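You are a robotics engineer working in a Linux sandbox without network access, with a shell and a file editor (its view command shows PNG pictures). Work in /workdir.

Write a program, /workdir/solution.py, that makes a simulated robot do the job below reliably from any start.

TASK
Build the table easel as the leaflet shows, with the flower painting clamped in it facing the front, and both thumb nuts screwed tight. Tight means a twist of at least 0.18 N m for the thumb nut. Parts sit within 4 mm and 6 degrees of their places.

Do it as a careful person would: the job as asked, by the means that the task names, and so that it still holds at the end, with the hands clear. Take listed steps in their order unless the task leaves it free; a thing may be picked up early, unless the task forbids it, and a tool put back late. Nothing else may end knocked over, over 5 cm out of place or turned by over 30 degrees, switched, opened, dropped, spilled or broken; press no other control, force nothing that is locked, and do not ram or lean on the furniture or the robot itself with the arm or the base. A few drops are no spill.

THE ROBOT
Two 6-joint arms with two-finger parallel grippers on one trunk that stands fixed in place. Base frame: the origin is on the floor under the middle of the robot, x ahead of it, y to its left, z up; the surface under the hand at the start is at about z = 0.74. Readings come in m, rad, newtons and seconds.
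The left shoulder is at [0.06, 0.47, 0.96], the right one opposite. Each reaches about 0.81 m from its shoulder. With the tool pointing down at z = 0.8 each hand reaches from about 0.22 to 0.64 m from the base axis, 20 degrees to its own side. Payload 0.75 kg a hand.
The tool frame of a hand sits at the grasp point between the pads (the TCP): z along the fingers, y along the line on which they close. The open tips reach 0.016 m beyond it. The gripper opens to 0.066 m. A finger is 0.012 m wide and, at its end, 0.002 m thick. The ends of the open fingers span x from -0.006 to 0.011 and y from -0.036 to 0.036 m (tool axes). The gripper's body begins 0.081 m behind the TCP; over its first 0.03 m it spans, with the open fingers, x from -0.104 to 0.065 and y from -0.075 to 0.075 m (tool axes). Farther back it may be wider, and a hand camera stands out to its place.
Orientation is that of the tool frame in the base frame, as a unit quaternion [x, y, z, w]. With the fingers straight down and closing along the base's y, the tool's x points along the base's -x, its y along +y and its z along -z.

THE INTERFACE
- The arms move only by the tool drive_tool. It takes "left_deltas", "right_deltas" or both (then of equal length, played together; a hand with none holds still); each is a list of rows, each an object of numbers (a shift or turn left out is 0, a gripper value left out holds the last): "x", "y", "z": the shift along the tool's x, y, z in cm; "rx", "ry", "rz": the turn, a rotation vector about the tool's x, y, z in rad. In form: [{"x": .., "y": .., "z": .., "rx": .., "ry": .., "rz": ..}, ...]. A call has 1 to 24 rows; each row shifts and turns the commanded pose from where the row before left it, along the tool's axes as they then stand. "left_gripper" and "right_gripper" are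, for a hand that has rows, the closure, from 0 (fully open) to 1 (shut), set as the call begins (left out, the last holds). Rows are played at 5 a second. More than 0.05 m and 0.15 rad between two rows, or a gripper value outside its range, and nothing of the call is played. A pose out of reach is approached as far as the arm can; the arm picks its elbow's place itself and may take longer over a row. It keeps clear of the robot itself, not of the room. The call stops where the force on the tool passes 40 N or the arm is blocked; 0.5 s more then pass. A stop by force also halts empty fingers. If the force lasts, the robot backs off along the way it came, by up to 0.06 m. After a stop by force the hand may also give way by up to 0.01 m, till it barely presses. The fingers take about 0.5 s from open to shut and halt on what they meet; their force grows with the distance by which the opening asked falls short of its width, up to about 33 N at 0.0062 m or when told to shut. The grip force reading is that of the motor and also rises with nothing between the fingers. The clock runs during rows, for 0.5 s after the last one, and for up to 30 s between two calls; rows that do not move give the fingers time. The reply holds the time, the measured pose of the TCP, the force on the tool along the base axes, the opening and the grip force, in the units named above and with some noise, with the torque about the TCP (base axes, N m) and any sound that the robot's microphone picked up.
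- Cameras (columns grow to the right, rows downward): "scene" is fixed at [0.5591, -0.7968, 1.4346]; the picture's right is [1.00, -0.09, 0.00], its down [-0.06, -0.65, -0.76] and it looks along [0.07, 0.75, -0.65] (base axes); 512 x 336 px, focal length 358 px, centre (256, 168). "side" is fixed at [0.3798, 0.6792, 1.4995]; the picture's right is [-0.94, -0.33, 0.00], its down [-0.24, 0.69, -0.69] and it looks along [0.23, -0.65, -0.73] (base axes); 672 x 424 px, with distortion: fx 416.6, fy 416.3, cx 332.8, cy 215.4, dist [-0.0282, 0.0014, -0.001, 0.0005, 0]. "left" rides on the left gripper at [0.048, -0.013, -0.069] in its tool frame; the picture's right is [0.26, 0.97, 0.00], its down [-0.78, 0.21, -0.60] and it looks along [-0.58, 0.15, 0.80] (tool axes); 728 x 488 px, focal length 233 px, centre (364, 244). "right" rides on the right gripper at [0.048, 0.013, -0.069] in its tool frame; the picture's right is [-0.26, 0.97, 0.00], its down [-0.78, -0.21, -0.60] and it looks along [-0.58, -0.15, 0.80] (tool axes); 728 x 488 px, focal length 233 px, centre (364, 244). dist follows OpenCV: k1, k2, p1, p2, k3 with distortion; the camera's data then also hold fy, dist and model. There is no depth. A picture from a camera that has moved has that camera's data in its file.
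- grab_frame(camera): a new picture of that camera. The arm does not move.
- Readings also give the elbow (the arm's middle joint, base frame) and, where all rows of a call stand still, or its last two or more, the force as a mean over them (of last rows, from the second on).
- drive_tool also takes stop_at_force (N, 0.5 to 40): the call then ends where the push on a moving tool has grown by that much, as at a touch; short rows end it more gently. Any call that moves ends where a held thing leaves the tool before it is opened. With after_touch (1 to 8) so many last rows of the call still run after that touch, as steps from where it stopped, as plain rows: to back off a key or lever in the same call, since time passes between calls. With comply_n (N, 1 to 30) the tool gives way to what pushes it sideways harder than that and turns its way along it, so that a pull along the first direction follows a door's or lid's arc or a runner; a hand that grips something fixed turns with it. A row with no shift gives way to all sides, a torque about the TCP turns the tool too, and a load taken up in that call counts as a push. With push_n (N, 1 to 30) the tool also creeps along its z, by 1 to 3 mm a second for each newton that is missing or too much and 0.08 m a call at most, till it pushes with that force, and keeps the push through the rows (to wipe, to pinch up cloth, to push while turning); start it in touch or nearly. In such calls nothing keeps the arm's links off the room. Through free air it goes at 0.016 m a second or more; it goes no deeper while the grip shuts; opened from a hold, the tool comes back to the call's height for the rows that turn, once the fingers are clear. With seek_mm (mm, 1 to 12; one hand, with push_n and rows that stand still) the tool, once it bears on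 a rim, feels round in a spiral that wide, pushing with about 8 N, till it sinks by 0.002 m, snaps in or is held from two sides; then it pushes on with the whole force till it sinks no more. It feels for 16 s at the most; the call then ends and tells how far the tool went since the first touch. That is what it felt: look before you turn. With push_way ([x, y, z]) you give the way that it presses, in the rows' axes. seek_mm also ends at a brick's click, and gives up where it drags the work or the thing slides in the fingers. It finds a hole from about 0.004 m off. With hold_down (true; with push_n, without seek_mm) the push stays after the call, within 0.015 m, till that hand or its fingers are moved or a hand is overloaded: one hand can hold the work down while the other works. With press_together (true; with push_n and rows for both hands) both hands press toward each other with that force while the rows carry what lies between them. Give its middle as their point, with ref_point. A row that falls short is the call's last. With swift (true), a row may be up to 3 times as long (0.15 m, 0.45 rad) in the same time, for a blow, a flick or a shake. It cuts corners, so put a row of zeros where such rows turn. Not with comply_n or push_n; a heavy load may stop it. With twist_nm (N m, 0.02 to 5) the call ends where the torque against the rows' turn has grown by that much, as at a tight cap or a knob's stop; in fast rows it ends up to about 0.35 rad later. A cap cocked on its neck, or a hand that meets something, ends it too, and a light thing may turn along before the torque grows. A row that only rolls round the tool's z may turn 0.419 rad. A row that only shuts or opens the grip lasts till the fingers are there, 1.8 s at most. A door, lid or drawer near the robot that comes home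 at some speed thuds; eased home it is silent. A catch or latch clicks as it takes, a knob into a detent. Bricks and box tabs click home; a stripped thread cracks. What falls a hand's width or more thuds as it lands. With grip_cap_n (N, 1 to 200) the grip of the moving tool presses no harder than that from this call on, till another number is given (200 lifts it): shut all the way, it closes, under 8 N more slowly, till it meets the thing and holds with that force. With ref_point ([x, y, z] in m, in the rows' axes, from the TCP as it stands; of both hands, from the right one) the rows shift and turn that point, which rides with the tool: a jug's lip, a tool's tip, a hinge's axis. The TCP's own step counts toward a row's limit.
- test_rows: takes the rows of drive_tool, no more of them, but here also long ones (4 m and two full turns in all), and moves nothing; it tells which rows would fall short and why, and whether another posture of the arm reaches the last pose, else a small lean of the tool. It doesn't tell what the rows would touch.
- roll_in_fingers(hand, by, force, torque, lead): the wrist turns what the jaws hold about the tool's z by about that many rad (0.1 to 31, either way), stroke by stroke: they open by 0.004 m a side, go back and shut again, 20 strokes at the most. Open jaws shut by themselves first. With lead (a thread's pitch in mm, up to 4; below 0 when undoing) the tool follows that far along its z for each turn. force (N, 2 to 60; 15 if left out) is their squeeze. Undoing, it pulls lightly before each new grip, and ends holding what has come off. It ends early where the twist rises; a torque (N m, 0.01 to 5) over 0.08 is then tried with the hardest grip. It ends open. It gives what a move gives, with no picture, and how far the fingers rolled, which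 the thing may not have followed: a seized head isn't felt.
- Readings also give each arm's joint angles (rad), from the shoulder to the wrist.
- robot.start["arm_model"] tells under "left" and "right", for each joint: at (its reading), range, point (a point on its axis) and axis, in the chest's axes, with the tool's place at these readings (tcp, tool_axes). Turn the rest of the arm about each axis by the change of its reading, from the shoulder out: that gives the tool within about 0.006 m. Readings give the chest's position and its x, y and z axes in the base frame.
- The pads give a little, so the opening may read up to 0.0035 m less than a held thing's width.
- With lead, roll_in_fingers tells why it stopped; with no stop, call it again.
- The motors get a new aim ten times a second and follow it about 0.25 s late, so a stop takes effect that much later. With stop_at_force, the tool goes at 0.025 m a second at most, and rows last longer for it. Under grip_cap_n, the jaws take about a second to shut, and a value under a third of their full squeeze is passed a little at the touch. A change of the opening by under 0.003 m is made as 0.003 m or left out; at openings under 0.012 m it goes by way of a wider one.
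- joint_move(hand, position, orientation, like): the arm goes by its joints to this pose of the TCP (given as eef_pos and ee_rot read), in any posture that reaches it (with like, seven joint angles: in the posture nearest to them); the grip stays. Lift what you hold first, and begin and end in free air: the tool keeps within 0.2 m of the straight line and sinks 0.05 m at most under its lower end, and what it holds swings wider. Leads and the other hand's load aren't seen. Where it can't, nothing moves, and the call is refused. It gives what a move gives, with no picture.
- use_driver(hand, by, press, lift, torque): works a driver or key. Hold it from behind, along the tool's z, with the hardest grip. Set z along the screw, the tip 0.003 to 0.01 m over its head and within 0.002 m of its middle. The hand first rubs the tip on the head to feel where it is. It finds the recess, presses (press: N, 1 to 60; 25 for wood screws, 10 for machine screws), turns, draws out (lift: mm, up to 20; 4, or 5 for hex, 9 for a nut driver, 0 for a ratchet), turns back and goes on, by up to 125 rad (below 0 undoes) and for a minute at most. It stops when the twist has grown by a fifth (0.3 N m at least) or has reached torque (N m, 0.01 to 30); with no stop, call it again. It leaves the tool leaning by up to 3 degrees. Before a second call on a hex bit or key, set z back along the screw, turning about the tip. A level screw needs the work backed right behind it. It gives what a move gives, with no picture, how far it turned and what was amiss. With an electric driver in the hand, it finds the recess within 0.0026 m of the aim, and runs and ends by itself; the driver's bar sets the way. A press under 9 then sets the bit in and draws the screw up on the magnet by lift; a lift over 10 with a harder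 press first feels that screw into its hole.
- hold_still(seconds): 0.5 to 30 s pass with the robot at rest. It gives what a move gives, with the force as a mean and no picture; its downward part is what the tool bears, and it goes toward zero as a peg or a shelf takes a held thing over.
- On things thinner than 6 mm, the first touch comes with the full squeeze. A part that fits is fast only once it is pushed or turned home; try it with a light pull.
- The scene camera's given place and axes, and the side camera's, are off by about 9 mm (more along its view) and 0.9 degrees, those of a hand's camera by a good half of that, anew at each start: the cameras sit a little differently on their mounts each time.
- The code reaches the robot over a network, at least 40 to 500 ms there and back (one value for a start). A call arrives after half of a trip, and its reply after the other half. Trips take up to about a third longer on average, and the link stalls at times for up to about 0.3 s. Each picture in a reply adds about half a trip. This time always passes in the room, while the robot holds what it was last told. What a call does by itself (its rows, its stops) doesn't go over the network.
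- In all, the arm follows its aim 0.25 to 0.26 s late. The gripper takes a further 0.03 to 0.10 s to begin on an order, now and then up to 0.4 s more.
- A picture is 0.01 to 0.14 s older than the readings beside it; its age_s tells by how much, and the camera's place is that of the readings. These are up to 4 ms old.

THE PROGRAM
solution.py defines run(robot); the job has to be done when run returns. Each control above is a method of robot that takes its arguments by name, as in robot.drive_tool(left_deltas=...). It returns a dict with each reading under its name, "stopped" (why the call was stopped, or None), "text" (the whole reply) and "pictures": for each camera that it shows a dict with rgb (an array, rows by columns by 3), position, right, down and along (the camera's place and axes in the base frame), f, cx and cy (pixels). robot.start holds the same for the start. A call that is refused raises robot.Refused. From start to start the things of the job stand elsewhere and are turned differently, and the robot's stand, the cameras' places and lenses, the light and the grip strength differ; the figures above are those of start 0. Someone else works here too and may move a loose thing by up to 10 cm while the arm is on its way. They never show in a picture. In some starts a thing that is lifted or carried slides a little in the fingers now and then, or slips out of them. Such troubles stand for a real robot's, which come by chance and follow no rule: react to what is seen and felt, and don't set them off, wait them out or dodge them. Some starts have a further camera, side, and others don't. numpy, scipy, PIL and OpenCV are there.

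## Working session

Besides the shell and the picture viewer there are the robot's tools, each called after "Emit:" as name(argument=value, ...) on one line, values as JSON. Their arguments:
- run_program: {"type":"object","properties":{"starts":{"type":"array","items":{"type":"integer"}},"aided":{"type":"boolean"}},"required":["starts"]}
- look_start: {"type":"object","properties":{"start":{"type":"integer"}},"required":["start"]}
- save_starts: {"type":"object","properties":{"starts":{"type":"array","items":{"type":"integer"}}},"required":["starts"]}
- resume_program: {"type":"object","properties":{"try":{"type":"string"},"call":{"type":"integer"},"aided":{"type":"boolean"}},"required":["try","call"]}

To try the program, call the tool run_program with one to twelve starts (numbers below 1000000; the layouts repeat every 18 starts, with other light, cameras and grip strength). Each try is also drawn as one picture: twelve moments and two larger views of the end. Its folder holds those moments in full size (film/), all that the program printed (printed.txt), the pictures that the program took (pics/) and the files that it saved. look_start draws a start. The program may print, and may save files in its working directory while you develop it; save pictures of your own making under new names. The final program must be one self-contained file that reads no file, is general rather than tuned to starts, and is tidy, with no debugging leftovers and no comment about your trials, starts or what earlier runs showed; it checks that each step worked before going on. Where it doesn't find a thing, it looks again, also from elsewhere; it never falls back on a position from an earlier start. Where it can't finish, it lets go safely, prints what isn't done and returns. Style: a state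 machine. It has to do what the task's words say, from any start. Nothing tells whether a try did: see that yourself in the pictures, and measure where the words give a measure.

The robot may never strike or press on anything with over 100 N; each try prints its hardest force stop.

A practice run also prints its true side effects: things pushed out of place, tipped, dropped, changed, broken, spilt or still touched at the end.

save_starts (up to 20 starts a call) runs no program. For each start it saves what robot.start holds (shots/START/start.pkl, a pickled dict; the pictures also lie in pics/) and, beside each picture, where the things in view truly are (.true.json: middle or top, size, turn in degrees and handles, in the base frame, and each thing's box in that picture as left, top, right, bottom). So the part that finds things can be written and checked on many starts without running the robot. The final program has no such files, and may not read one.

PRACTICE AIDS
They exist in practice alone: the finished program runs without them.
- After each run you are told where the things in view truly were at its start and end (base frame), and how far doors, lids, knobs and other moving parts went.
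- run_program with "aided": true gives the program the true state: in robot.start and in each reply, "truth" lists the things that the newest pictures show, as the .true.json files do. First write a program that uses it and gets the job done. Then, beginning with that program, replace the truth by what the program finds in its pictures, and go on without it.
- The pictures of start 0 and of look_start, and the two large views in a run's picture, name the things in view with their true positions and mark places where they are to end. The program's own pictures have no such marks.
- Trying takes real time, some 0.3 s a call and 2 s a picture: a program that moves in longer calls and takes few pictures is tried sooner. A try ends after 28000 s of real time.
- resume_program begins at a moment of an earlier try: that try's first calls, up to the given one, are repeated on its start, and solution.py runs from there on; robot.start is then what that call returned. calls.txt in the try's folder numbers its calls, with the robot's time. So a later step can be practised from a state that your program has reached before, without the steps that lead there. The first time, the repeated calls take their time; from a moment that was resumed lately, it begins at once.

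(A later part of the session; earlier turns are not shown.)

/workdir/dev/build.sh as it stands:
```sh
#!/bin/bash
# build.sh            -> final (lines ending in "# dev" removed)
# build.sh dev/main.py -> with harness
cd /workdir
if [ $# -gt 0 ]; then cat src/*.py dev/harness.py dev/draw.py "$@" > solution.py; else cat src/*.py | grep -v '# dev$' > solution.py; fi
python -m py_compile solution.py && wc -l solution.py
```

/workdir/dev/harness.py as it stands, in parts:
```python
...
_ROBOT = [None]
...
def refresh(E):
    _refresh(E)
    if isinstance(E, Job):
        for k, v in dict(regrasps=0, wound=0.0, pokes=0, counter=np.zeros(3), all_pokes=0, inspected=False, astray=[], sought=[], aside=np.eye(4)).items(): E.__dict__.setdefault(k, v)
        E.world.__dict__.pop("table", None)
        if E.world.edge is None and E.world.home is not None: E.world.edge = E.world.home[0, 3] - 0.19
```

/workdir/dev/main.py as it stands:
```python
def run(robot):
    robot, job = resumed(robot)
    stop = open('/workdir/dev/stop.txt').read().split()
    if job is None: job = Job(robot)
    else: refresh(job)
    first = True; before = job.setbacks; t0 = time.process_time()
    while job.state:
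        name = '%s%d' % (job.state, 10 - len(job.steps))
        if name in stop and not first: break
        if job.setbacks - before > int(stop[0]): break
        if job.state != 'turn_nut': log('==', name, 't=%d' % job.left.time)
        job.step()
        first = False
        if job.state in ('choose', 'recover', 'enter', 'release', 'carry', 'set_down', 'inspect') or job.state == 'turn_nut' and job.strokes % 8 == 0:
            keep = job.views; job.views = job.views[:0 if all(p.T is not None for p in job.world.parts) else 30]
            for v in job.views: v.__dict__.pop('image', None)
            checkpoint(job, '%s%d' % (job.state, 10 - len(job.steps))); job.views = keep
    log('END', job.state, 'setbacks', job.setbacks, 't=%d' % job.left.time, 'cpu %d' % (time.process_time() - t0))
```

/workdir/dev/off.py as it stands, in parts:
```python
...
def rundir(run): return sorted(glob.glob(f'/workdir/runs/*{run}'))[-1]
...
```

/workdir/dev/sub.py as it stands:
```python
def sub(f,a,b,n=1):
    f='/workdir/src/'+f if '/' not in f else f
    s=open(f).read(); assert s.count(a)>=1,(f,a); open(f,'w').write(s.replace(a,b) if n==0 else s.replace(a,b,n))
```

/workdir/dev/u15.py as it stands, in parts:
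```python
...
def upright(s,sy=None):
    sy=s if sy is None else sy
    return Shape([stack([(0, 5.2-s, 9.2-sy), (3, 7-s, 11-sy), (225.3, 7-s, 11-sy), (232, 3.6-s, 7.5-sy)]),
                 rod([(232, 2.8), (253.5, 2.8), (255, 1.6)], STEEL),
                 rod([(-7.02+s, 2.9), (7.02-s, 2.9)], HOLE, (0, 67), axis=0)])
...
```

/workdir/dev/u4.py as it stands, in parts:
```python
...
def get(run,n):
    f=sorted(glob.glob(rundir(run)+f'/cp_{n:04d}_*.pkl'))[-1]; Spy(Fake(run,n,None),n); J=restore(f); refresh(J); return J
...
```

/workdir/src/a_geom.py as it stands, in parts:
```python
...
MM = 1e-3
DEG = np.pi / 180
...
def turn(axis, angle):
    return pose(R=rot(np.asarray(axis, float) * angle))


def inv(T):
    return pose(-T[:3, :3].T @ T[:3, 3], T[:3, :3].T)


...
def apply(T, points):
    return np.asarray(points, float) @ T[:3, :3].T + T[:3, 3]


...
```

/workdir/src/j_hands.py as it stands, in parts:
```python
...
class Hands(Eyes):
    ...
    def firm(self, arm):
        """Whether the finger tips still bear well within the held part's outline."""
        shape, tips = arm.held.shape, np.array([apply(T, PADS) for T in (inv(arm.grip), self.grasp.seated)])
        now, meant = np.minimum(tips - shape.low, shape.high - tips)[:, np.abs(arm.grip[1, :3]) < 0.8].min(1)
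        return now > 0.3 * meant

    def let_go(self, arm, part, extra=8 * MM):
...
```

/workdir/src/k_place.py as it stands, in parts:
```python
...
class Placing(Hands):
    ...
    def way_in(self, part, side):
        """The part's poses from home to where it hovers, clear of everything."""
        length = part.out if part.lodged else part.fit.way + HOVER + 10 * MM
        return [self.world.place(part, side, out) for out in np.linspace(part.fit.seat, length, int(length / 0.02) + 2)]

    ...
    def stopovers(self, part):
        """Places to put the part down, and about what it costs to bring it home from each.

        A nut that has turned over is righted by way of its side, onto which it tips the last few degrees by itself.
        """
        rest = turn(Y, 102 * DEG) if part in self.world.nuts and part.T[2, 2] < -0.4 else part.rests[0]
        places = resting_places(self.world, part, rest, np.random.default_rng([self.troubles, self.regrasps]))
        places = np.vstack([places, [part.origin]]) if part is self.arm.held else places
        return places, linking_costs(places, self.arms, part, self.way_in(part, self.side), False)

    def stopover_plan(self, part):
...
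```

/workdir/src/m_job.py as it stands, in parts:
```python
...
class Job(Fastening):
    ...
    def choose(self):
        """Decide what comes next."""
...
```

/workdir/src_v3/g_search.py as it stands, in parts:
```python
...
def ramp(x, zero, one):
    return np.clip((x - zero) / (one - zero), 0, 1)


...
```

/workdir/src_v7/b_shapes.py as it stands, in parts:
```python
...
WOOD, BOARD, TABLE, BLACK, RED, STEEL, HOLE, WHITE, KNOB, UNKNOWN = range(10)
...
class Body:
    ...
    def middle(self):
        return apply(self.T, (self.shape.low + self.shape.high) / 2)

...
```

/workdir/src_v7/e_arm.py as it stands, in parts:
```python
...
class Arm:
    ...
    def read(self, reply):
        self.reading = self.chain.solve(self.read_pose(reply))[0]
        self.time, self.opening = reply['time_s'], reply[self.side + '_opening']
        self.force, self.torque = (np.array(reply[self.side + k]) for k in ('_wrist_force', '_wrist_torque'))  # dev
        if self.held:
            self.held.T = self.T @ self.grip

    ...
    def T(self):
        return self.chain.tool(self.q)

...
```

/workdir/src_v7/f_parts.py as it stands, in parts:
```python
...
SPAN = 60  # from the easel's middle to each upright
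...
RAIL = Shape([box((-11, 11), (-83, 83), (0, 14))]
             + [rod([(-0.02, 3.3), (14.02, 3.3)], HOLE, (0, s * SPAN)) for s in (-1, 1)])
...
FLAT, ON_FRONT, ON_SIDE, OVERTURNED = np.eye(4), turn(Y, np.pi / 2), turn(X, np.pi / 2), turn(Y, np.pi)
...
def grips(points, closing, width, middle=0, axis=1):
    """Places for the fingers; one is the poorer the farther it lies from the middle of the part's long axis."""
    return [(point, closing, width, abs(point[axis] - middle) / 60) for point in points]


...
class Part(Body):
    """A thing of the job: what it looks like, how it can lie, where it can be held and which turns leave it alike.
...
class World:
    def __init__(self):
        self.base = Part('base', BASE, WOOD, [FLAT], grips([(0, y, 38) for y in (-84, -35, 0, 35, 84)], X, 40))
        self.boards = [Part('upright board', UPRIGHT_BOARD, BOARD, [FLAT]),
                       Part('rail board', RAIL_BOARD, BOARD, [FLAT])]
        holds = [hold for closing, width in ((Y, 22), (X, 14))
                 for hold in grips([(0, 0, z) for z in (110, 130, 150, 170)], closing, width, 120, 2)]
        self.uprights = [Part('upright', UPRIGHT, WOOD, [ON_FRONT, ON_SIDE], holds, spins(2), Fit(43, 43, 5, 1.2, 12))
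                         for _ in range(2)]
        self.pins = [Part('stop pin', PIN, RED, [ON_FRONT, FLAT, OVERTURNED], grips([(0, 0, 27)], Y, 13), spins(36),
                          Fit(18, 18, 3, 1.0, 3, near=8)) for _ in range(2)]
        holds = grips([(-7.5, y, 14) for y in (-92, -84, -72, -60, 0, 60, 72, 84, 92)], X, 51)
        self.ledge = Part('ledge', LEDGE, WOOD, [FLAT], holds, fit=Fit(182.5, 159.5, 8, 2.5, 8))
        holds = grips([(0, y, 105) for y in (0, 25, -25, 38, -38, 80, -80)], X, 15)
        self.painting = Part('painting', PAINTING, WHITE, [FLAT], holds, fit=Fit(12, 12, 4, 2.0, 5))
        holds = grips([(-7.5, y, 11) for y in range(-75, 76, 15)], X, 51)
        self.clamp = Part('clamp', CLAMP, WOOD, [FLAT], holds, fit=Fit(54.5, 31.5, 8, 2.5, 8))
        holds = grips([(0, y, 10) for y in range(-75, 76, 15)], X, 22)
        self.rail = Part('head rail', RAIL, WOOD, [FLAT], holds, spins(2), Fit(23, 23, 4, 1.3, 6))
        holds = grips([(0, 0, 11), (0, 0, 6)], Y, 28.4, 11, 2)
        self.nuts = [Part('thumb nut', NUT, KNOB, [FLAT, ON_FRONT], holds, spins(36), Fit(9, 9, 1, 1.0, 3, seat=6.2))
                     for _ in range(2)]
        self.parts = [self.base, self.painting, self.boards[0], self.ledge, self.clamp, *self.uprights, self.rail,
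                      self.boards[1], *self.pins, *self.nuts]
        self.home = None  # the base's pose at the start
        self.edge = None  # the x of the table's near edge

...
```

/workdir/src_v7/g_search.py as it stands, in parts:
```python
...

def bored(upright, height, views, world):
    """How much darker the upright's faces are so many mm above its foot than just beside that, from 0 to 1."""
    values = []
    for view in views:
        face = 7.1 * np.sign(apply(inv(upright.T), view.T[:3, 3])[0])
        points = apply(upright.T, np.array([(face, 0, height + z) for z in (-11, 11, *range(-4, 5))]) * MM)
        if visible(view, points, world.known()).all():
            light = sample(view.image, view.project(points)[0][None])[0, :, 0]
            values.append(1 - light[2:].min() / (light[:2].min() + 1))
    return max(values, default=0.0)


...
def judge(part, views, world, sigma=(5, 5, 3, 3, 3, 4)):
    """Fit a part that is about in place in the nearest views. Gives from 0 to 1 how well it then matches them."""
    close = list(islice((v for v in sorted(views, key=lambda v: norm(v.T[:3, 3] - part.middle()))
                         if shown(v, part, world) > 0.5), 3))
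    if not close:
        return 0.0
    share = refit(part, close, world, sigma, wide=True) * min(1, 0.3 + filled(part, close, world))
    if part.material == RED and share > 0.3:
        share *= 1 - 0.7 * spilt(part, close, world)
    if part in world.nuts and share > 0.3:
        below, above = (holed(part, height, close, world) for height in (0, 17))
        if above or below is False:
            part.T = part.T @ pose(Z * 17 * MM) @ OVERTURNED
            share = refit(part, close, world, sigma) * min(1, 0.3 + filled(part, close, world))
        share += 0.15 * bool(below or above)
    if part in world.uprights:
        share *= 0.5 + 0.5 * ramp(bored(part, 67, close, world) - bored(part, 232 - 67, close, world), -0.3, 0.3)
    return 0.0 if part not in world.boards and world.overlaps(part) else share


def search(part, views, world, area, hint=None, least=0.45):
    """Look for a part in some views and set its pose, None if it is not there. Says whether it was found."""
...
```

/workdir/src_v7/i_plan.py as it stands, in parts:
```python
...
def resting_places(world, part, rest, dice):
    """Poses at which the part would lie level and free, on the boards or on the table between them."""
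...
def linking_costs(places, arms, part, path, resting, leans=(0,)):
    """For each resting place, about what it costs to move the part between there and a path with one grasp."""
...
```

View /workdir/v/a.png

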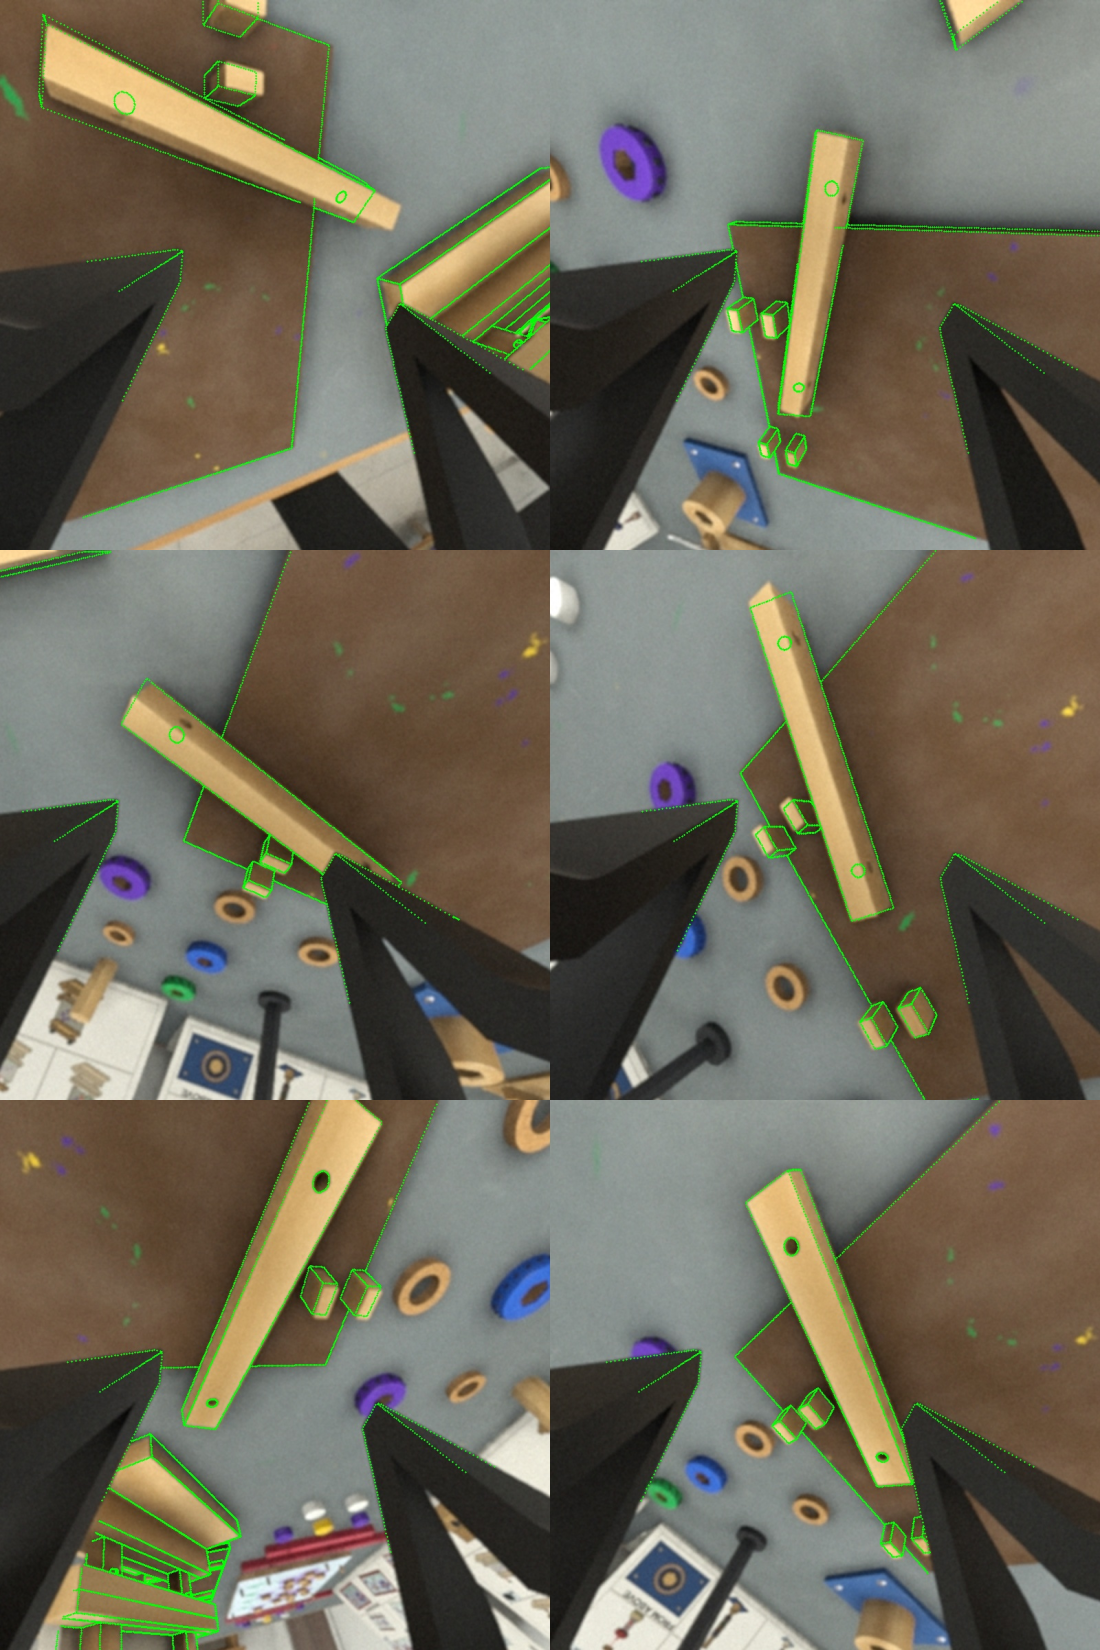

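```bash
cd /workdir && cat src/i_plan.py; cat dev/drops.py; grep -n "def account" -A28 src/h_look.py
```

```text
# ---------------------------------------------------------------- planning grasps

HEAD = np.array([-23, 0, 67]) * MM  # the face of a stop pin's head, in the upright's frame
HOVER, LIFT, NOTCH = 6 * MM, 30 * MM, 7.5 * DEG


class Grasp:
    """A tool pose T in a part's frame, with the width that it spans and how poor a hold it gives.

    Fingers that come at a lean turn the part as they shut; seated is the tool's pose after that.
    """

    def __init__(self, seated, width, cost=0.0, lean=0.0):
        self.seated, self.width, self.cost, self.lean = seated, width, cost + abs(lean) / 2, lean
        self.T = seated @ pose(PADS) @ turn(X, lean * DEG) @ pose(-PADS)


def grasps(part, leans=(0,)):
    out = []
    for point, closing, width, cost in part.grips:
        for y in (closing, -closing):
            for angle in np.arange(0, 360, 7.5) * DEG:
                z = rot(y * angle) @ np.roll(closing, 1)
                R = np.column_stack([np.cross(y, z), y, z])
                out += [Grasp(pose(np.array(point) * MM - R @ PADS, R), width * MM, cost, lean) for lean in leans]
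    return out


def line(T, shift, step=12 * MM):
    """Poses from T to T moved by shift."""
    count = int(norm(shift) / step) + 2
    return np.array([shifted(T, shift * k) for k in np.linspace(0, 1, count)])


def awkwardness(arm, tools, fine=True):
    """The cost of ways (rows of tool poses): an arm is clumsy near its limits, stretched, or with a straight wrist.

    For fine work a stretched arm is worse still, as it sways.
    """
    Q, margin = arm.chain.solve(tools)
    cost = 3 * ramp(margin, 0.08, 0) ** 2 + 12 * ramp(margin, 0.01, -0.04)
    cost += 2 * ramp(Q[..., 2], 1.1, 0.5) ** 2 + 7 * fine * ramp(Q[..., 2], 0.75, 0.5) + ramp(Q[..., 4], 0.6, 0.2) ** 2
    lowest = (tools[..., 2, :3] @ HOUSING_BALLS[:, :3].T - HOUSING_BALLS[:, 3]).min(-1) + tools[..., 2, 3]
    fair = (margin.min(-1) > -0.04) & (lowest.min(-1) > TABLE_Z) & (np.abs(np.diff(Q, axis=-2)).max((-1, -2)) < 1.2)
    return np.where(fair, cost.max(-1), np.inf)


def cramp(room):
    return np.inf if room < -2 * MM else 3 * ramp(room, 8 * MM, 1 * MM) ** 2 + 12 * ramp(room, 2.5 * MM, -2 * MM)


def way_out(arm, T, opening, ignore=(), length=35 * MM):
    """The shift that takes the open hand off T with the most room, and that room."""
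    best, back = (None, -np.inf), -T[:3, 2]
    for way in (back, unit(back + Z), Z):
        Q, margin = arm.chain.solve(line(T, way * length, 7 * MM))
        if margin.min() > min(margin[0], 0) - 0.03:
            room = arm.clearance(Q, opening, ignore, load=False, other=False, enough=9 * MM).min()
            if room > best[1] + 0.5 * MM:
                best = way * length, room
            hopeless = room < -4 * MM and way is back and arm.clearance(Q[0], opening, ignore, False, False) < 0
            if room > 8 * MM or hopeless:
                break
    return best


def gape(grasp):
    return min(grasp.width + 16 * MM, FULL_OPENING)


def ways_to(arm, part, path, holds, fine=True):
    """For each grasp and each turn that leaves the part alike: the tool's way along the part's path, and its cost."""
    tools = np.array(path)[None, None] @ part.alike[None, :, None] @ np.array(holds)[:, None, None]
    return tools, awkwardness(arm, tools, fine)


def roomiest(arm, part, grasp, tools, costs, resting):
    """The cheapest of some ways with room for the hand; each way begins where the hand is open. Cost and number."""
    best, ignore = (np.inf, None), () if resting else [part]
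    opening = gape(grasp) if resting else min(grasp.width + 8 * MM, FULL_OPENING)
    for k in np.argsort(costs)[:18]:
        if costs[k] >= best[0]:
            break
        room = way_out(arm, tools[k, 0], opening, ignore)[1]
        if room > -2 * MM:
            Q = arm.chain.solve(tools[k, 1:])[0]
            room = min(room, arm.clearance(Q, grasp.width, [part], False, False, 9 * MM).min())
        best = min(best, (costs[k] + cramp(room), k), key=lambda b: b[0])
    return best


def plan(arms, part, path, leans=(0,), extra=lambda arm, tools: 0):
    """The best arm and grasp to take a part from where it lies along a path (listed from its end), or None."""
    holds, options, best = grasps(part, leans), [], (np.inf, None)
    for arm in arms:
        picks = ways_to(arm, part, line(part.T, Z * LIFT, LIFT), [g.T for g in holds], False)
        places = ways_to(arm, part, path, [g.seated for g in holds])
        costs = places[1] + extra(arm, places[0])
        for k, grasp in enumerate(holds):
            options.append((grasp.cost + picks[1][k].min() + costs[k].min(), arm, grasp,
                            picks[0][k], picks[1][k], places[0][k], costs[k]))
    for bound, arm, grasp, pick_tools, pick_costs, place_tools, place_costs in sorted(options, key=lambda o: o[0]):
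        if bound >= best[0]:
            break
        cost, pick = roomiest(arm, part, grasp, pick_tools, pick_costs, True)
        if cost + grasp.cost + place_costs.min() < best[0]:
            more, place = roomiest(arm, part, grasp, place_tools, place_costs, False)
            if grasp.cost + cost + more < best[0]:
                best = grasp.cost + cost + more, (arm, grasp, pick, place)
    return best


def resting_places(world, part, rest, dice):
    """Poses at which the part would lie level and free, on the boards or on the table between them."""
    inside = around(world.worktop(), 5 * MM)
    eye = world.worktop().mean(0) + 30 * Z
    rays = unit(np.c_[AREA[inside], np.full(inside.sum(), TABLE_Z)] - eye)
    heights = np.zeros(inside.shape, np.float32)
    others = [p for p in world.known() if p is not part]
    heights[inside] = np.maximum(eye[2] + rays[:, 2] * cast(others, eye, rays)[0], TABLE_Z)
    corners = apply(rest, part.shape.corners)
    foot, half = np.r_[(corners.min(0) + corners.max(0))[:2] / 2, corners[:, 2].min()], np.ptp(corners, axis=0)[:2] / 2
    places = []
    for yaw in heading(world.home[:3, 0]) + np.arange(0, 360, 7.5) * DEG:
        out = footprint(half, yaw, 8 * MM).max(-1)
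        core = footprint(np.minimum(half, 0.7 * half.max() + 8 * MM), yaw, 8 * MM).max(-1)
        top = cv2.dilate(heights, (out < 7 * MM).astype(np.uint8))
        bottom = cv2.erode(heights, (core < 4 * MM).astype(np.uint8))
        cells = np.argwhere((top - bottom < 2.5 * MM) & (np.abs(top - TABLE_Z) < 12 * MM))
        for i, j in dice.permutation(cells)[:12]:
            spot = np.r_[AREA[i, j], (top[i, j] + bottom[i, j]) / 2]
            places.append(pose(spot, about(2, yaw)) @ pose(-foot) @ rest)
    return np.array(places).reshape(-1, 4, 4)


def costs_at(places, arm, part, grasp):
    tools = places[:, None] @ part.alike @ grasp.seated
    return awkwardness(arm, np.stack([tools, tools + pose(Z * LIFT) - np.eye(4)], axis=2)).min(1)


def linking_costs(places, arms, part, path, resting, leans=(0,)):
    """For each resting place, about what it costs to move the part between there and a path with one grasp."""
    holds, least = grasps(part, leans), np.full(len(places), np.inf)
    for arm in arms:
        tools, costs = ways_to(arm, part, path, [g.T for g in holds], not resting)
        order = [k for k in np.argsort(costs.min(1)) if costs[k].min() < np.inf]
        for k in order[::len(order) // 120 + 1]:
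            cost = holds[k].cost + roomiest(arm, part, holds[k], tools[k], costs[k], resting)[0]
            if cost < np.inf:
                least = np.minimum(least, cost + costs_at(places, arm, part, holds[k]))
    return least


def sweep(arm, nut, hold):
    """The longest stroke with which a hand can turn a nut clockwise: tool poses in the nut's frame."""
    middle = heading(nut.T[:3, 3] - arm.chain.shoulder) - heading((nut.T @ hold)[:3, 2])
    stroke = np.array([turn(Z, middle - a) @ hold for a in np.arange(-16, 17) * NOTCH])
    tools = nut.T @ stroke
    Q = arm.chain.solve(tools)[0]
    good = awkwardness(arm, np.stack([tools[:-1], tools[1:]], axis=1)) < 2
    good &= np.abs(np.diff(Q, axis=0)).max(1) < 0.4
    if good.any():
        good[good] = arm.clearance(Q[1:][good], 42 * MM, [nut], False, False, 9 * MM) > 2.5 * MM
    first, last = max(np.flatnonzero(np.diff(np.r_[0, good, 0])).reshape(-1, 2), key=np.ptp, default=(0, 0))
    return stroke[first:last + 1]


def pokes():
    """Poses of a shut hand whose foremost corner bears on a pin's head, in the upright's frame, and their costs."""
    tip, poses, costs = np.array([(x, y, 16) for x in (-1.2, 8.5) for y in (-1.8, 1.8)]) * MM, [], []
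    for yaw, pitch, roll in np.mgrid[-27:28:9, 2:19:4, -90:91:15].reshape(3, -1).T * DEG:
        R = about(2, yaw) @ about(1, pitch) @ about(0, roll) @ np.column_stack([-Z, Y, X])
        ends = tip @ R.T
        foremost = ends[ends[:, 0] > ends[:, 0].max() - 0.3 * MM].mean(0)
        for low in (0, 1.2, 2.4):
            poses.append(pose(HEAD - Z * low * MM - foremost, R))
            costs.append(0.5 * low + 3 * abs(yaw))
    return np.array(poses), np.array(costs)
# dev only: let parts fall in mid-carry, to exercise the recovery
_P_DROP = {'upright': 0.25, 'stop pin': 0.25, 'ledge': 0.6, 'clamp': 0.6, 'head rail': 0.6, 'thumb nut': 0.5, 'painting': 0}
_carry, _follow, _DROP = Placing.carry, Arm.follow, {}
def _dropping_carry(s):
    step = 10 - len(s.steps); done = s.__dict__.setdefault('dropped', [])
    if step not in done:
        done.append(step); dice = np.random.default_rng([step, int(1e4 * abs(s.robot.start['left_eef_pos'][0])), int(10 * s.left.time)])
        if dice.random() < _P_DROP[s.part.name]: _DROP[s.arm.side] = s.part.origin[2, 3] + dice.uniform(0.035, 0.17), dice.uniform(0.15, 0.8)
    try: return _carry(s)
    finally: _DROP.clear()
def _dropping_follow(s, path, *a, **k):
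    if s.held and s.side in _DROP:
        z, share = _DROP.pop(s.side); path = np.array(path); zs = (s.chain.tool(path) @ s.grip)[:, 2, 3]
        n = int(np.argmax(zs >= z)) if zs.max() >= z else int(share * len(path))
        _follow(s, path[:n + 1])
        log('DROP', s.held.name, 'at', s.held.middle() / MM, 'height', (s.held.T[2, 3] - s.held.origin[2, 3]) / MM)
        s.set_jaws(min(s.opening + 7 * MM, FULL_OPENING), 1); s.set_jaws(0, 3)
        path = path[min(n + 1, len(path) - 1):]
    return _follow(s, path, *a, **k)
Placing.carry, Arm.follow = _dropping_carry, _dropping_follow
136:    def account(self, views, margin):
137-        """Search the views for what is missing, within a margin of the kit and of where it last was."""
138-        world, painting, board = self.world, self.world.painting, self.world.boards[1]
139-        reach = np.min([np.linalg.norm(AREA - arm.chain.shoulder[:2], axis=-1) for arm in self.arms], axis=0) < 0.72
140-        for part in [p for p in world.parts[1:] if p.T is None]:
141-            large = part.last is None and (part is painting or part in world.boards)
142-            haunts = np.vstack([world.worktop()] + [part.last] * (part.last is not None))
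143-            area = around(haunts, 0.35 if large else margin)
144-            least = 0.35 if part in world.boards else 0.5 if margin < 0.06 else 0.6
145-            if not search(part, views, world, world.table() & reach & area, part.T, least) and large:
146-                return
147-            if part is painting and part.T is not None:
148-                if painted(part, -1, views, world) is False or painted(part, 1, views, world):
149-                    part.T = part.T @ turn(Z, np.pi)
150-                if large and board.T is None:
151-                    board.T = part.T @ inv(IN_HOLDER)
152-
153-    def sight_easel(self, view):
154-        """Fit the easel in a view, from where it was and after a wider search. Gives the share of its edges found."""
155-        world, results = self.world, []
156-        for doubt in (0, 2, 4):
157-            if doubt:
158-                hunt([view], world.easel_slacks(doubt)[0], world.known())
159-            shares = fit([view], world.easel(), world.easel_slacks(2), world.known(), (7, 5, 3, 2, 2))
160-            results.append((overall(shares), [p.T for p in world.easel()]))
161-            if results[-1][0] > 0.75:
162-                break
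163-        log('sight', [round(float(r[0]), 2) for r in results])  # dev
164-        share, poses = max(results, key=lambda r: r[0])
```

```bash
cd /workdir && cat > /tmp/e5.py <<'EOF'
exec(open('/workdir/dev/sub.py').read())
sub('g_search.py','''def bored(upright, height, views, world):
    """How much darker the upright's faces are so many mm above its foot than just beside that, from 0 to 1."""
    values = []
    for view in views:
        face = 7.1 * np.sign(apply(inv(upright.T), view.T[:3, 3])[0])
        points = apply(upright.T, np.array([(face, 0, height + z) for z in (-11, 11, *range(-4, 5))]) * MM)
''','''def bored(part, spots, along, views, world):
    """How much darker a bar is at some spots (mm) on its faces than just beside them, from 0 to 1."""
    values = []
    for view, spot in product(views, spots):
        points = apply(part.T, (spot + np.outer((-11, 11, *range(-4, 5)), along)) * MM)
''')
sub('g_search.py','''        share *= 0.5 + 0.5 * ramp(bored(part, 67, close, world) - bored(part, 232 - 67, close, world), -0.3, 0.3)
''','''        low, high = (bored(part, [(-7.1, 0, z), (7.1, 0, z)], Z, close, world) for z in (67, 232 - 67))
        share *= 0.5 + 0.5 * ramp(low - high, -0.3, 0.3)
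    if part is world.rail:
        share *= 0.7 + 0.3 * ramp(bored(part, list(product([0], (-SPAN, SPAN), (-0.1, 14.1))), Y, close, world), 0.1, 0.3)
''')
sub('f_parts.py','''        self.rail = Part('head rail', RAIL, WOOD, [FLAT], holds,''','''        holds += grips([(-6, y, 7) for y in range(-60, 61, 30)], Z, 14)
        self.rail = Part('head rail', RAIL, WOOD, [FLAT, ON_FRONT], holds,''')
sub('k_place.py','''        A nut that has turned over is righted by way of its side, onto which it tips the last few degrees by itself.
        """
        rest = turn(Y, 102 * DEG) if part in self.world.nuts and part.T[2, 2] < -0.4 else part.rests[0]
        places = resting_places(self.world, part, rest, np.random.default_rng([self.troubles, self.regrasps]))
        places = np.vstack([places, [part.origin]]) if part is self.arm.held else places
        return places, linking_costs(places, self.arms, part, self.way_in(part, self.side), False)
''','''        An overturned nut and a rail on its side are put down aslant, and tip the rest of the way by themselves.
        """
        rest = settled = part.rests[0]
        if part in self.world.nuts and part.T[2, 2] < -0.4:
            rest = settled = turn(Y, 102 * DEG)
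        if part is self.world.rail and part.T[2, 0] < -0.7:
            rest = turn(Y, 45 * DEG)
        places = resting_places(self.world, part, rest, np.random.default_rng([self.troubles, self.regrasps]))
        places, lying = (np.vstack([poses] + [[part.origin]] * (part is self.arm.held))
                         for poses in (places, places @ inv(rest) @ settled))
        return places, linking_costs(lying, self.arms, part, self.way_in(part, self.side), False)
''')
EOF
python /tmp/e5.py; cat > dev/u45.py <<'EOF'
exec(open('/workdir/dev/u4.py').read().split("if __name__")[0])
import re
_bored=bored
def bored(part,*a):
    v=_bored(part,*a); B.append(round(float(v),2)); return v
for run in sys.argv[1:]:
    t=open(rundir(run)+'/log.txt').read()
    for n in re.findall(r'\[(\d+)\] == (?:spot7|spot0|seek7)',t):
        J=get(run,int(n)); B=[]
        log=lambda *a: None
        snap=lambda *a,**k: None
        try:
            st=J.choose(); getattr(J,st)()
        except (Trouble,Done) as e: print(run,n,'ex',e); continue
        p=J.part if st=='spot' else J.world.rail
        old=re.search(r'\[%d\] (spot|seek) .*'%_ROBOT[0].count,t)
        print(run,n,st,p.name,round(p.worth,2),p.T is not None and (p.T[2,:3].round(2).tolist(),(p.middle()/MM).round()),B[:6],'| old',old and old.group(0)[6:50],flush=True)
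EOF
(python dev/u45.py 061_start344 059_start320 060_start330 > /tmp/a.txt 2>&1 & python dev/u45.py 061_start3{42,43,45,46,47,48,49,50,51,52,53} > /tmp/b.txt 2>&1; wait); cat /tmp/a.txt /tmp/b.txt | cut -c1-200
```

```text
061_start344 83 spot upright 0.99 ([-1.0, 0.03, 0.01], array([ 548., -223.,  767.])) [0.72, 0.02] | old pot upright 0.99 [ 0.6 -0.7  1.4] 0.26
061_start344 615 spot head rail 1.02 ([-0.0, 0.0, 1.0], array([632., 341., 755.])) [0.85] | old spot head rail 1.02 [ 2.9  0.8 -0.6] 2.78
061_start344 650 seek head rail 0.79 ([-1.0, -0.03, -0.0], array([638., 267., 763.])) [0.03, 0.02, 0.09, 0.07, 0.06, 0.06] | old seek head rail [640. 235. 760.] ba90 up64 he
061_start344 657 spot head rail 0.94 ([-1.0, -0.01, -0.01], array([638., 266., 761.])) [0.02, 0.02, 0.26, -0.03, 0.45] | old spot head rail 0.59 [ 8.7 14.   3.8] 33.66
061_start344 675 ex diverged at 680: drive_tool vs grab_frame
061_start344 713 ex diverged at 718: drive_tool vs grab_frame
061_start344 731 spot head rail 0.95 ([-1.0, 0.01, -0.01], array([640., 267., 761.])) [0.02, 0.01, 0.3, 0.06, 0.37] | old spot head rail 0.8 [ 1.8 -6.2 -2.2] 0.99
061_start344 757 spot head rail 0.95 ([-1.0, -0.0, -0.01], array([642., 266., 762.])) [0.02, 0.02, 0.29, 0.02, 0.41] | old spot head rail 0.67 [-0.6 -4.5 -0.8] 3.33
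061_start344 779 ex diverged at 784: drive_tool vs grab_frame
061_start344 804 ex diverged at 808: grab_frame vs drive_tool
061_start344 843 ex diverged at 847: drive_tool vs grab_frame
059_start320 92 spot upright 1.0 ([-1.0, 0.0, 0.0], array([ 548., -298.,  764.])) [0.87, 0.02] | old pot upright 1.0 [ 0.1 -0.7  0.4] 0.14
059_start320 650 ex diverged at 652: drive_tool vs grab_frame
059_start320 683 seek head rail 0.99 ([-0.01, 0.01, 1.0], array([636., 281., 755.])) [0.99] | old seek head rail [635.  257.5 760. ] ba98 up82
059_start320 690 spot head rail 1.01 ([0.0, 0.0, 1.0], array([636., 281., 755.])) [0.94] | old spot head rail 1.01 [-0.1  0.1 -0.6] 0.8
060_start330 86 spot upright 1.03 ([-1.0, 0.02, 0.0], array([ 548., -252.,  765.])) [0.92, 0.01] | old pot upright 1.03 [ 0.3 -0.4  0.9] 0.17
060_start330 613 ex diverged at 617: drive_tool vs grab_frame
060_start330 638 seek head rail 0.99 ([-0.01, -0.0, 1.0], array([609., 306., 754.])) [0.84] | old seek head rail [607.5 307.5 760. ] ba89 up73
060_start330 643 spot head rail 1.04 ([0.0, -0.0, 1.0], array([608., 306., 755.])) [0.97] | old spot head rail 1.04 [-0.3  0.1  0.3] 0.35
061_start342 85 spot upright 1.02 ([-1.0, 0.02, 0.02], array([ 556., -278.,  766.])) [0.87, 0.02] | old pot upright 1.02 [-0.6 -1.1  2. ] 1.47
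061_start342 647 spot head rail 1.01 ([0.01, -0.0, 1.0], array([623., 289., 755.])) [1.0] | old spot head rail 1.01 [1.  0.5 0.2] 0.33
061_start343 114 spot upright 1.02 ([-1.0, 0.02, 0.01], array([ 551., -299.,  766.])) [0.87, -0.0] | old spot upright 1.02 [0.3 0.7 1.5] 0.89
061_start343 622 ex diverged at 626: drive_tool vs grab_frame
061_start345 82 spot upright 1.0 ([-1.0, 0.01, 0.0], array([ 540., -301.,  765.])) [0.88, 0.01] | old pot upright 1.0 [ 0.3 -0.5  1. ] 0.33
061_start345 608 ex diverged at 610: grab_frame vs drive_tool
061_start346 81 spot upright 0.99 ([-1.0, 0.01, 0.02], array([ 508., -228.,  769.])) [0.81, 0.03] | old pot upright 0.99 [-0.6 -1.6  4. ] 1.42
061_start346 594 ex diverged at 598: drive_tool vs grab_frame
061_start347 113 spot upright 1.0 ([-1.0, 0.01, 0.0], array([ 503., -209.,  764.])) [0.88, 0.01] | old spot upright 1.0 [-0.9  0.1 -0.7] 0.35
061_start347 675 ex diverged at 679: drive_tool vs grab_frame
061_start348 88 spot upright 1.03 ([-1.0, 0.02, 0.0], array([ 548., -253.,  765.])) [0.9, 0.02] | old pot upright 1.03 [ 0.4 -0.1 -0. ] 0.16
061_start348 721 ex diverged at 723: drive_tool vs grab_frame
061_start349 124 spot upright 1.01 ([-1.0, 0.01, -0.0], array([ 437., -218.,  764.])) [0.91, 0.01] | old spot upright 1.01 [ 0.7 -0.  -2.2] 0.73
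061_start349 753 spot head rail 1.0 ([0.01, 0.01, 1.0], array([497., 329., 754.])) [0.98] | old spot head rail 1.0 [ 0.1  0.4 -0.7] 1.88
061_start350 91 spot upright 1.02 ([-1.0, 0.01, 0.0], array([ 511., -252.,  765.])) [0.87, 0.01] | old pot upright 1.02 [ 1.4 -1.   0. ] 0.36
061_start350 96 spot upright 1.03 ([-1.0, 0.01, 0.01], array([ 447., -249.,  767.])) [0.9, 0.01] | old spot upright 1.03 [ 1.  -0.8  0.8] 0.57
061_start350 796 spot head rail 1.04 ([0.01, -0.0, 1.0], array([527., 275., 755.])) [0.86] | old spot head rail 1.04 [-0.4 -0.4 -0.9] 1.05
061_start351 91 spot upright 1.03 ([-1.0, 0.01, -0.0], array([ 549., -255.,  764.])) [0.91, 0.02] | old pot upright 1.03 [ 0.1 -0.6  0.3] 0.06
061_start351 591 spot head rail 1.02 ([0.01, 0.01, 1.0], array([624., 311., 754.])) [1.0] | old spot head rail 1.02 [1.9 0.2 0.8] 1.97
061_start352 80 spot upright 1.02 ([-1.0, 0.01, 0.01], array([ 447., -294.,  766.])) [0.91, 0.03] | old pot upright 1.02 [-0.3  0.1  0.8] 1.04
061_start352 637 spot head rail 1.04 ([0.01, 0.0, 1.0], array([531., 297., 757.])) [0.9] | old spot head rail 1.04 [-0.3 -0.2 -1.1] 1.51
061_start353 86 spot upright 1.03 ([-1.0, 0.01, 0.01], array([ 515., -319.,  766.])) [0.82, 0.03] | old pot upright 1.03 [-0.1 -0.7  1.2] 0.84
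061_start353 618 ex diverged at 620: grab_frame vs drive_tool
```

```bash
cd /workdir && ls runs/061_start344 | grep "cp_06[456]"; ls runs/061_start349 runs/061_start350 runs/061_start348 | grep "cp_05[0-9]*_\(release\|enter\|carry\)5"; echo "14 take8 spot8" > dev/stop.txt; dev/build.sh dev/main.py
```

```text
cp_0641_recover7@11642_6381_2467_9384_3838_-3950_10411.pkl
cp_0650_choose7@11861_4536_318_8754_3838_-3950_10412.pkl
cp_0657_choose7@12045_6370_3100_8527_3838_-3951_10412.pkl
cp_0662_choose7@12155_5914_2313_8396_3838_-3951_10413.pkl
cp_0506_release5@11268_5502_178_9464_5931_-1024_8711.pkl
cp_0551_release5@12645_4961_1060_9287_3830_-3859_10413.pkl
cp_0583_release5@13434_4982_1041_9279_3826_-3846_10418.pkl
cp_0501_carry5@11888_5442_3383_9145_3777_-3876_10428.pkl
cp_0529_enter5@12393_4789_572_9671_5178_-1083_8727.pkl
cp_0539_release5@12504_4846_496_9536_5177_-1078_8729.pkl
cp_0571_release5@13288_4832_535_9492_3772_-3867_10435.pkl
cp_0518_carry5@12014_5754_2617_9115_3876_-3862_10431.pkl
cp_0543_enter5@12518_4936_44_9649_5274_-1056_8637.pkl
cp_0551_release5@12621_4942_63_9477_5275_-1055_8635.pkl
cp_0597_release5@14039_4907_210_9440_3857_-3866_10396.pkl
2864 solution.py
```

Emit:
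resume_program(try="061_start344", call=650, aided=true)

```text
start 344: the program ran to its end; ended at 1679 s after 203 calls; force stops 0; side effects: none; picture: runs/062_start344/film.png
truly, at the start (base frame, m): easel upright middle [0.551, -0.224, 0.763], turned 176.0 degrees; stop pin middle [0.433, -0.296, 0.757], turned -103.0 degrees; easel upright middle [0.615, -0.228, 0.763], turned 176.0 degrees; stop pin middle [0.44, -0.35, 0.765], turned 61.0 degrees; easel ledge middle [0.487, 0.348, 0.761], turned -94.0 degrees; flower painting middle [0.682, 0.336, 0.808], turned -94.0 degrees; canvas clamp middle [0.568, 0.343, 0.757], turned -94.0 degrees; head rail middle [0.634, 0.339, 0.755], turned -94.0 degrees; thumb nut middle [0.463, -0.251, 0.756], turned -36.0 degrees; thumb nut middle [0.475, -0.312, 0.756], turned 86.0 degrees; upright board middle [0.543, -0.223, 0.754], turned -94.0 degrees; easel base middle [0.594, 0.045, 0.765], turned -90.0 degrees
truly, at the end (base frame, m): easel upright middle [0.53, 0.097, 0.876], turned -66.0 degrees; stop pin middle [0.524, 0.095, 0.815], turned 112.0 degrees; easel upright middle [0.579, -0.012, 0.876], turned -66.0 degrees; stop pin middle [0.573, -0.015, 0.815], turned -70.0 degrees; easel ledge middle [0.548, 0.04, 0.834], turned -66.0 degrees; flower painting middle [0.538, 0.037, 0.894], turned -66.0 degrees; canvas clamp middle [0.547, 0.039, 0.957], turned -66.0 degrees; head rail middle [0.553, 0.041, 0.987], turned 115.0 degrees; thumb nut middle [0.463, -0.251, 0.756], turned -36.0 degrees; thumb nut middle [0.536, -0.236, 0.756], turned 96.0 degrees; rail board middle [0.581, 0.342, 0.754], turned -93.0 degrees; upright board middle [0.543, -0.223, 0.754], turned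 -94.0 degrees
align: the head rail has slid to the very tips of the fingers
align: the head rail has slid to the very tips of the fingers
```

```bash
cd /workdir && grep -v "  in \|confirm\|holed\|rest \|pin\|sight" runs/062_start344/log.txt | cut -c1-140 | head -90
```

```text
[650] resumed /workdir/runs/061_start344/cp_0650_choose7@11861_4536_318_8754_3838_-3950_10412.pkl 4
[650] == choose7 t=1183
[650] == seek7 t=1183
[656] seek head rail [640. 235. 760.] ba90 up64 he87 ra124 th80 th78
[657] == choose7 t=1201
[657] == spot7 t=1201
[661] spot head rail 1.01 [-1.1 -1.6 -2.2] 0.73
[662] == choose7 t=1217
[662] plan head rail left inf 5.54 -4 [-6.  0.  7.] [ 0.3  1.  -0.1  1.  -0.3  0.1  0.  -0.1 -1. ]
[662] == take7 t=1217
[666] reach head rail 0.95 [2.3 2.6 0.2] [ 1.9  3.  -3.  -0.2  0.4 -0.2]
[668] reach head rail 0.94 [ 0.2  0.2 -0.5] [ 0.   1.1 -1.  -0.3  0.5 -0.3]
[675] at grasp [-1.5 -0.1 -2.   0.   0.3 -0. ]
[676] shut 13.6 7.8
[679] hold [0.51, 0.43] 145 [-1.1  0.6 -3.2 -3.   8.4 -2.6]
[680] == set_down7 t=1251
[680] set down head rail [505.4 310.6 755.   -8.8  44.4  21.3]
[691] == choose7 t=1288
[699] == choose7 t=1318
[704] == choose7 t=1335
[704] == spot7 t=1335
[708] spot head rail 0.98 [-6.3 -1.3 -6.4] 45.58
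[709] == choose7 t=1350
[709] plan head rail left 1.37 inf 0 [ 0.  0. 10.] [ 0.3 -0.6  0.7 -0.9 -0.4 -0.   0.3 -0.6 -0.7]
[709] == take7 t=1350
[714] reach head rail 0.98 [ 0.4 -1.6  0.9] [ 1.9 -0.2  4.1  0.2  0.7 -0.4]
[716] reach head rail 0.96 [-0.4 -0.1 -0.5] [ 0.2  0.5 -0.  -0.6  0.2  0.1]
[719] at grasp [0.3 0.1 0.1 0.3 0.1 0.2]
[720] shut 20.9 26.8
[722] hold [0.94] 200 [-0.1  0.3 -0.9  0.6  0.1  0.7]
[723] == carry7 t=1380
[724] glance 0.6 [-1.2 -1.   0.2]
[724] carry 0.08 1 [ -33.6   33.8   56.3  -28.6   53.1 -138.1]
[724] raised 3
[729] == align7 t=1403
[731] hold [0.73, 0.7] 236 [-2.7  0.1  2.2 -0.8 -0.  -0.7]
[731] see [-0.1  2.3 58.6 -0.3  1.2 -0.3] ba63/71 pa87/61 le87/98 cl94/164 up58/28 up33/45 he72/236 20.9
[732] TROUBLE the head rail has slid to the very tips of the fingers
[732] == recover7 t=1406
[732] == set_down7 t=1406
[732] set down head rail [542.5 312.5 747.3  -0.   -0.  -52.5]
[742] == choose7 t=1444
[742] == spot7 t=1444
[747] spot head rail 1.0 [-0.8 -1.   1.8] 0.48
[748] == choose7 t=1456
[748] plan head rail left 0.39 inf 0 [ 0.  0. 10.] [ 0.6  0.4  0.7  0.6 -0.8  0.   0.6  0.4 -0.7]
[748] == take7 t=1456
[751] reach head rail 0.87 [ 1.5  2.5 -0. ] [ 3.5  3.2  2.7 -2.1  1.1 -0.4]
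[753] reach head rail 0.66 [-0.4 -0.3  0.8] [-0.3 -0.4  0.8 -0.5 -0.1 -0.6]
[758] at grasp [ 0.1  0.7 -0.3  0.1 -0.1  0.1]
[759] shut 20.9 27.0
[761] hold [0.73, 0.6] 200 [-1.7 -0.4 -1.9 -0.2  2.1 -0.9]
[762] == carry7 t=1475
[763] glance 0.6 [-0.   1.2  0.9]
[763] carry 0.55 0 [ -34.6   35.4   52.6  -24.7   55.9 -140.3]
[763] raised 3
[769] == align7 t=1499
[771] hold [0.8, 0.76] 400 [-0.9  0.8  2.7  2.3  0.7  2.1]
[771] see [-0.4 -0.7 56.2 -1.2 -3.1 -0. ] ba67/121 pa88/39 le75/94 cl90/149 up60/17 up28/49 he80/400 20.9
[772] TROUBLE the head rail has slid to the very tips of the fingers
[772] == recover7 t=1502
[772] == set_down7 t=1502
[772] set down head rail [543.7 312.8 751.   -0.4   4.2 126.9]
[781] == choose7 t=1535
[781] == spot7 t=1535
[785] spot head rail 0.89 [-0.7 -0.8 -2.4] 3.69
[786] == choose7 t=1543
[786] plan head rail left 1.47 inf 0 [ 0.  0. 10.] [ 0.6  0.4  0.7  0.6 -0.8 -0.   0.6  0.4 -0.7]
[786] == take7 t=1543
[789] reach head rail 0.92 [1.7 2.1 1.6] [ 4.2  2.7  3.6 -2.1  0.5 -0.3]
[791] reach head rail 0.67 [ 0.9  0.5 -0.3] [ 1.2  1.2 -1.1 -1.1  0.4 -0. ]
[792] at grasp [-0.7 -0.6 -0.1  0.   0.  -0. ]
[793] shut 20.9 27.3
[795] hold [0.73, 0.61] 200 [-1.8 -0.2 -2.6 -0.5  2.3 -0.6]
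[796] == carry7 t=1558
[797] glance 0.6 [0.4 1.6 0.8]
[797] carry 0.3 1 [ -34.9   36.1   51.2  -23.9   56.4 -141.7]
[797] raised 3
[803] == align7 t=1584
[805] hold [0.8, 0.77] 232 [-0.7  0.7  2.1  1.5  0.7  1.2]
[805] see [ 0.1 -2.4 55.6 -0.7 -1.6  0.7] ba67/100 pa86/64 le90/95 cl88/171 up66/56 up31/45 he80/232 20.9
[810] hold [0.81, 0.78] 374 [-0.  -0.2 -0.7  0.3  0.   0.4]
[810] see [ 0.3 -0.3 26.8  0.2 -0.4  0.2] ba69/109 pa85/61 le92/94 cl91/200 up59/59 up26/42 he81/374 20.9
[811] == enter7 t=1589
[811]   way 0.41 18.32
[818] see [ 1.2  1.  16.7  0.1  0.2 -0.2] ba74/109 pa84/62 le92/93 cl88/190 up44/62 up17/42 he84/372 20.9
[818] == insert7 t=1596
[823] see [-0.3 -0.5  4.1 -0.2 -0.2 -0.3] ba73/108 pa83/63 le92/93 cl83/165 up56/13 up54/34 he63/357 20.9
[831] == release7 t=1609
[833] == check7 t=1613
```

```bash
cd /workdir && python - <<'EOF'
exec(open('/workdir/dev/sub.py').read())
sub('j_hands.py',"        return now > 0.3 * meant\n","        return meant - now < max(0.7 * meant, 4 * MM)\n")
EOF
sed -i 's/inspected=False, astray=\[\]/inspected=False, off_centre=0.0, astray=[]/' dev/harness.py; echo "14 take6 spot6" > dev/stop.txt; dev/build.sh dev/main.py
```

```text
2864 solution.py
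```

Emit:
resume_program(try="061_start349", call=539, aided=true)

```text
start 349: the program ran to its end; ended at 1509 s after 102 calls; force stops 0; side effects: none; picture: runs/063_start349/film.png
truly, at the start (base frame, m): easel upright middle [0.437, -0.217, 0.763], turned -179.0 degrees; stop pin middle [0.34, -0.133, 0.767], turned 177.0 degrees; easel upright middle [0.501, -0.216, 0.763], turned -179.0 degrees; stop pin middle [0.556, -0.184, 0.757], turned 32.0 degrees; easel ledge middle [0.349, 0.332, 0.761], turned -91.0 degrees; flower painting middle [0.545, 0.328, 0.808], turned -91.0 degrees; canvas clamp middle [0.43, 0.331, 0.757], turned -91.0 degrees; head rail middle [0.496, 0.329, 0.755], turned -91.0 degrees; thumb nut middle [0.382, -0.23, 0.756], turned 49.0 degrees; thumb nut middle [0.381, -0.357, 0.756], turned -18.0 degrees; upright board middle [0.429, -0.217, 0.754], turned -89.0 degrees; easel base middle [0.494, 0.045, 0.765], turned -90.0 degrees; rail board middle [0.44, 0.33, 0.754], turned -91.0 degrees; violet bottle cap middle [0.631, -0.084, 0.746], turned -21.0 degrees
truly, at the end (base frame, m): easel upright middle [0.479, 0.11, 0.876], turned -71.0 degrees; stop pin middle [0.513, -0.005, 0.815], turned -75.0 degrees; easel upright middle [0.519, -0.003, 0.876], turned -71.0 degrees; stop pin middle [0.473, 0.108, 0.815], turned 105.0 degrees; easel ledge middle [0.492, 0.051, 0.834], turned -71.0 degrees; flower painting middle [0.481, 0.049, 0.895], turned -71.0 degrees; canvas clamp middle [0.43, 0.331, 0.757], turned -91.0 degrees; head rail middle [0.496, 0.329, 0.755], turned -91.0 degrees; thumb nut middle [0.382, -0.23, 0.756], turned 49.0 degrees; thumb nut middle [0.381, -0.357, 0.756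], turned -18.0 degrees; rail board middle [0.44, 0.33, 0.754], turned -91.0 degrees; upright board middle [0.429, -0.217, 0.754], turned -89.0 degrees; cork ring middle [0.659, 0.355, 0.744], turned 90.0 degrees; cork ring middle [0.644, 0.275, 0.744], turned 90.0 degrees; peg picture board middle [0.694, -0.415, 0.754], turned -90.0 degrees
check: the painting is not in its place
check: the painting is not in its place
```

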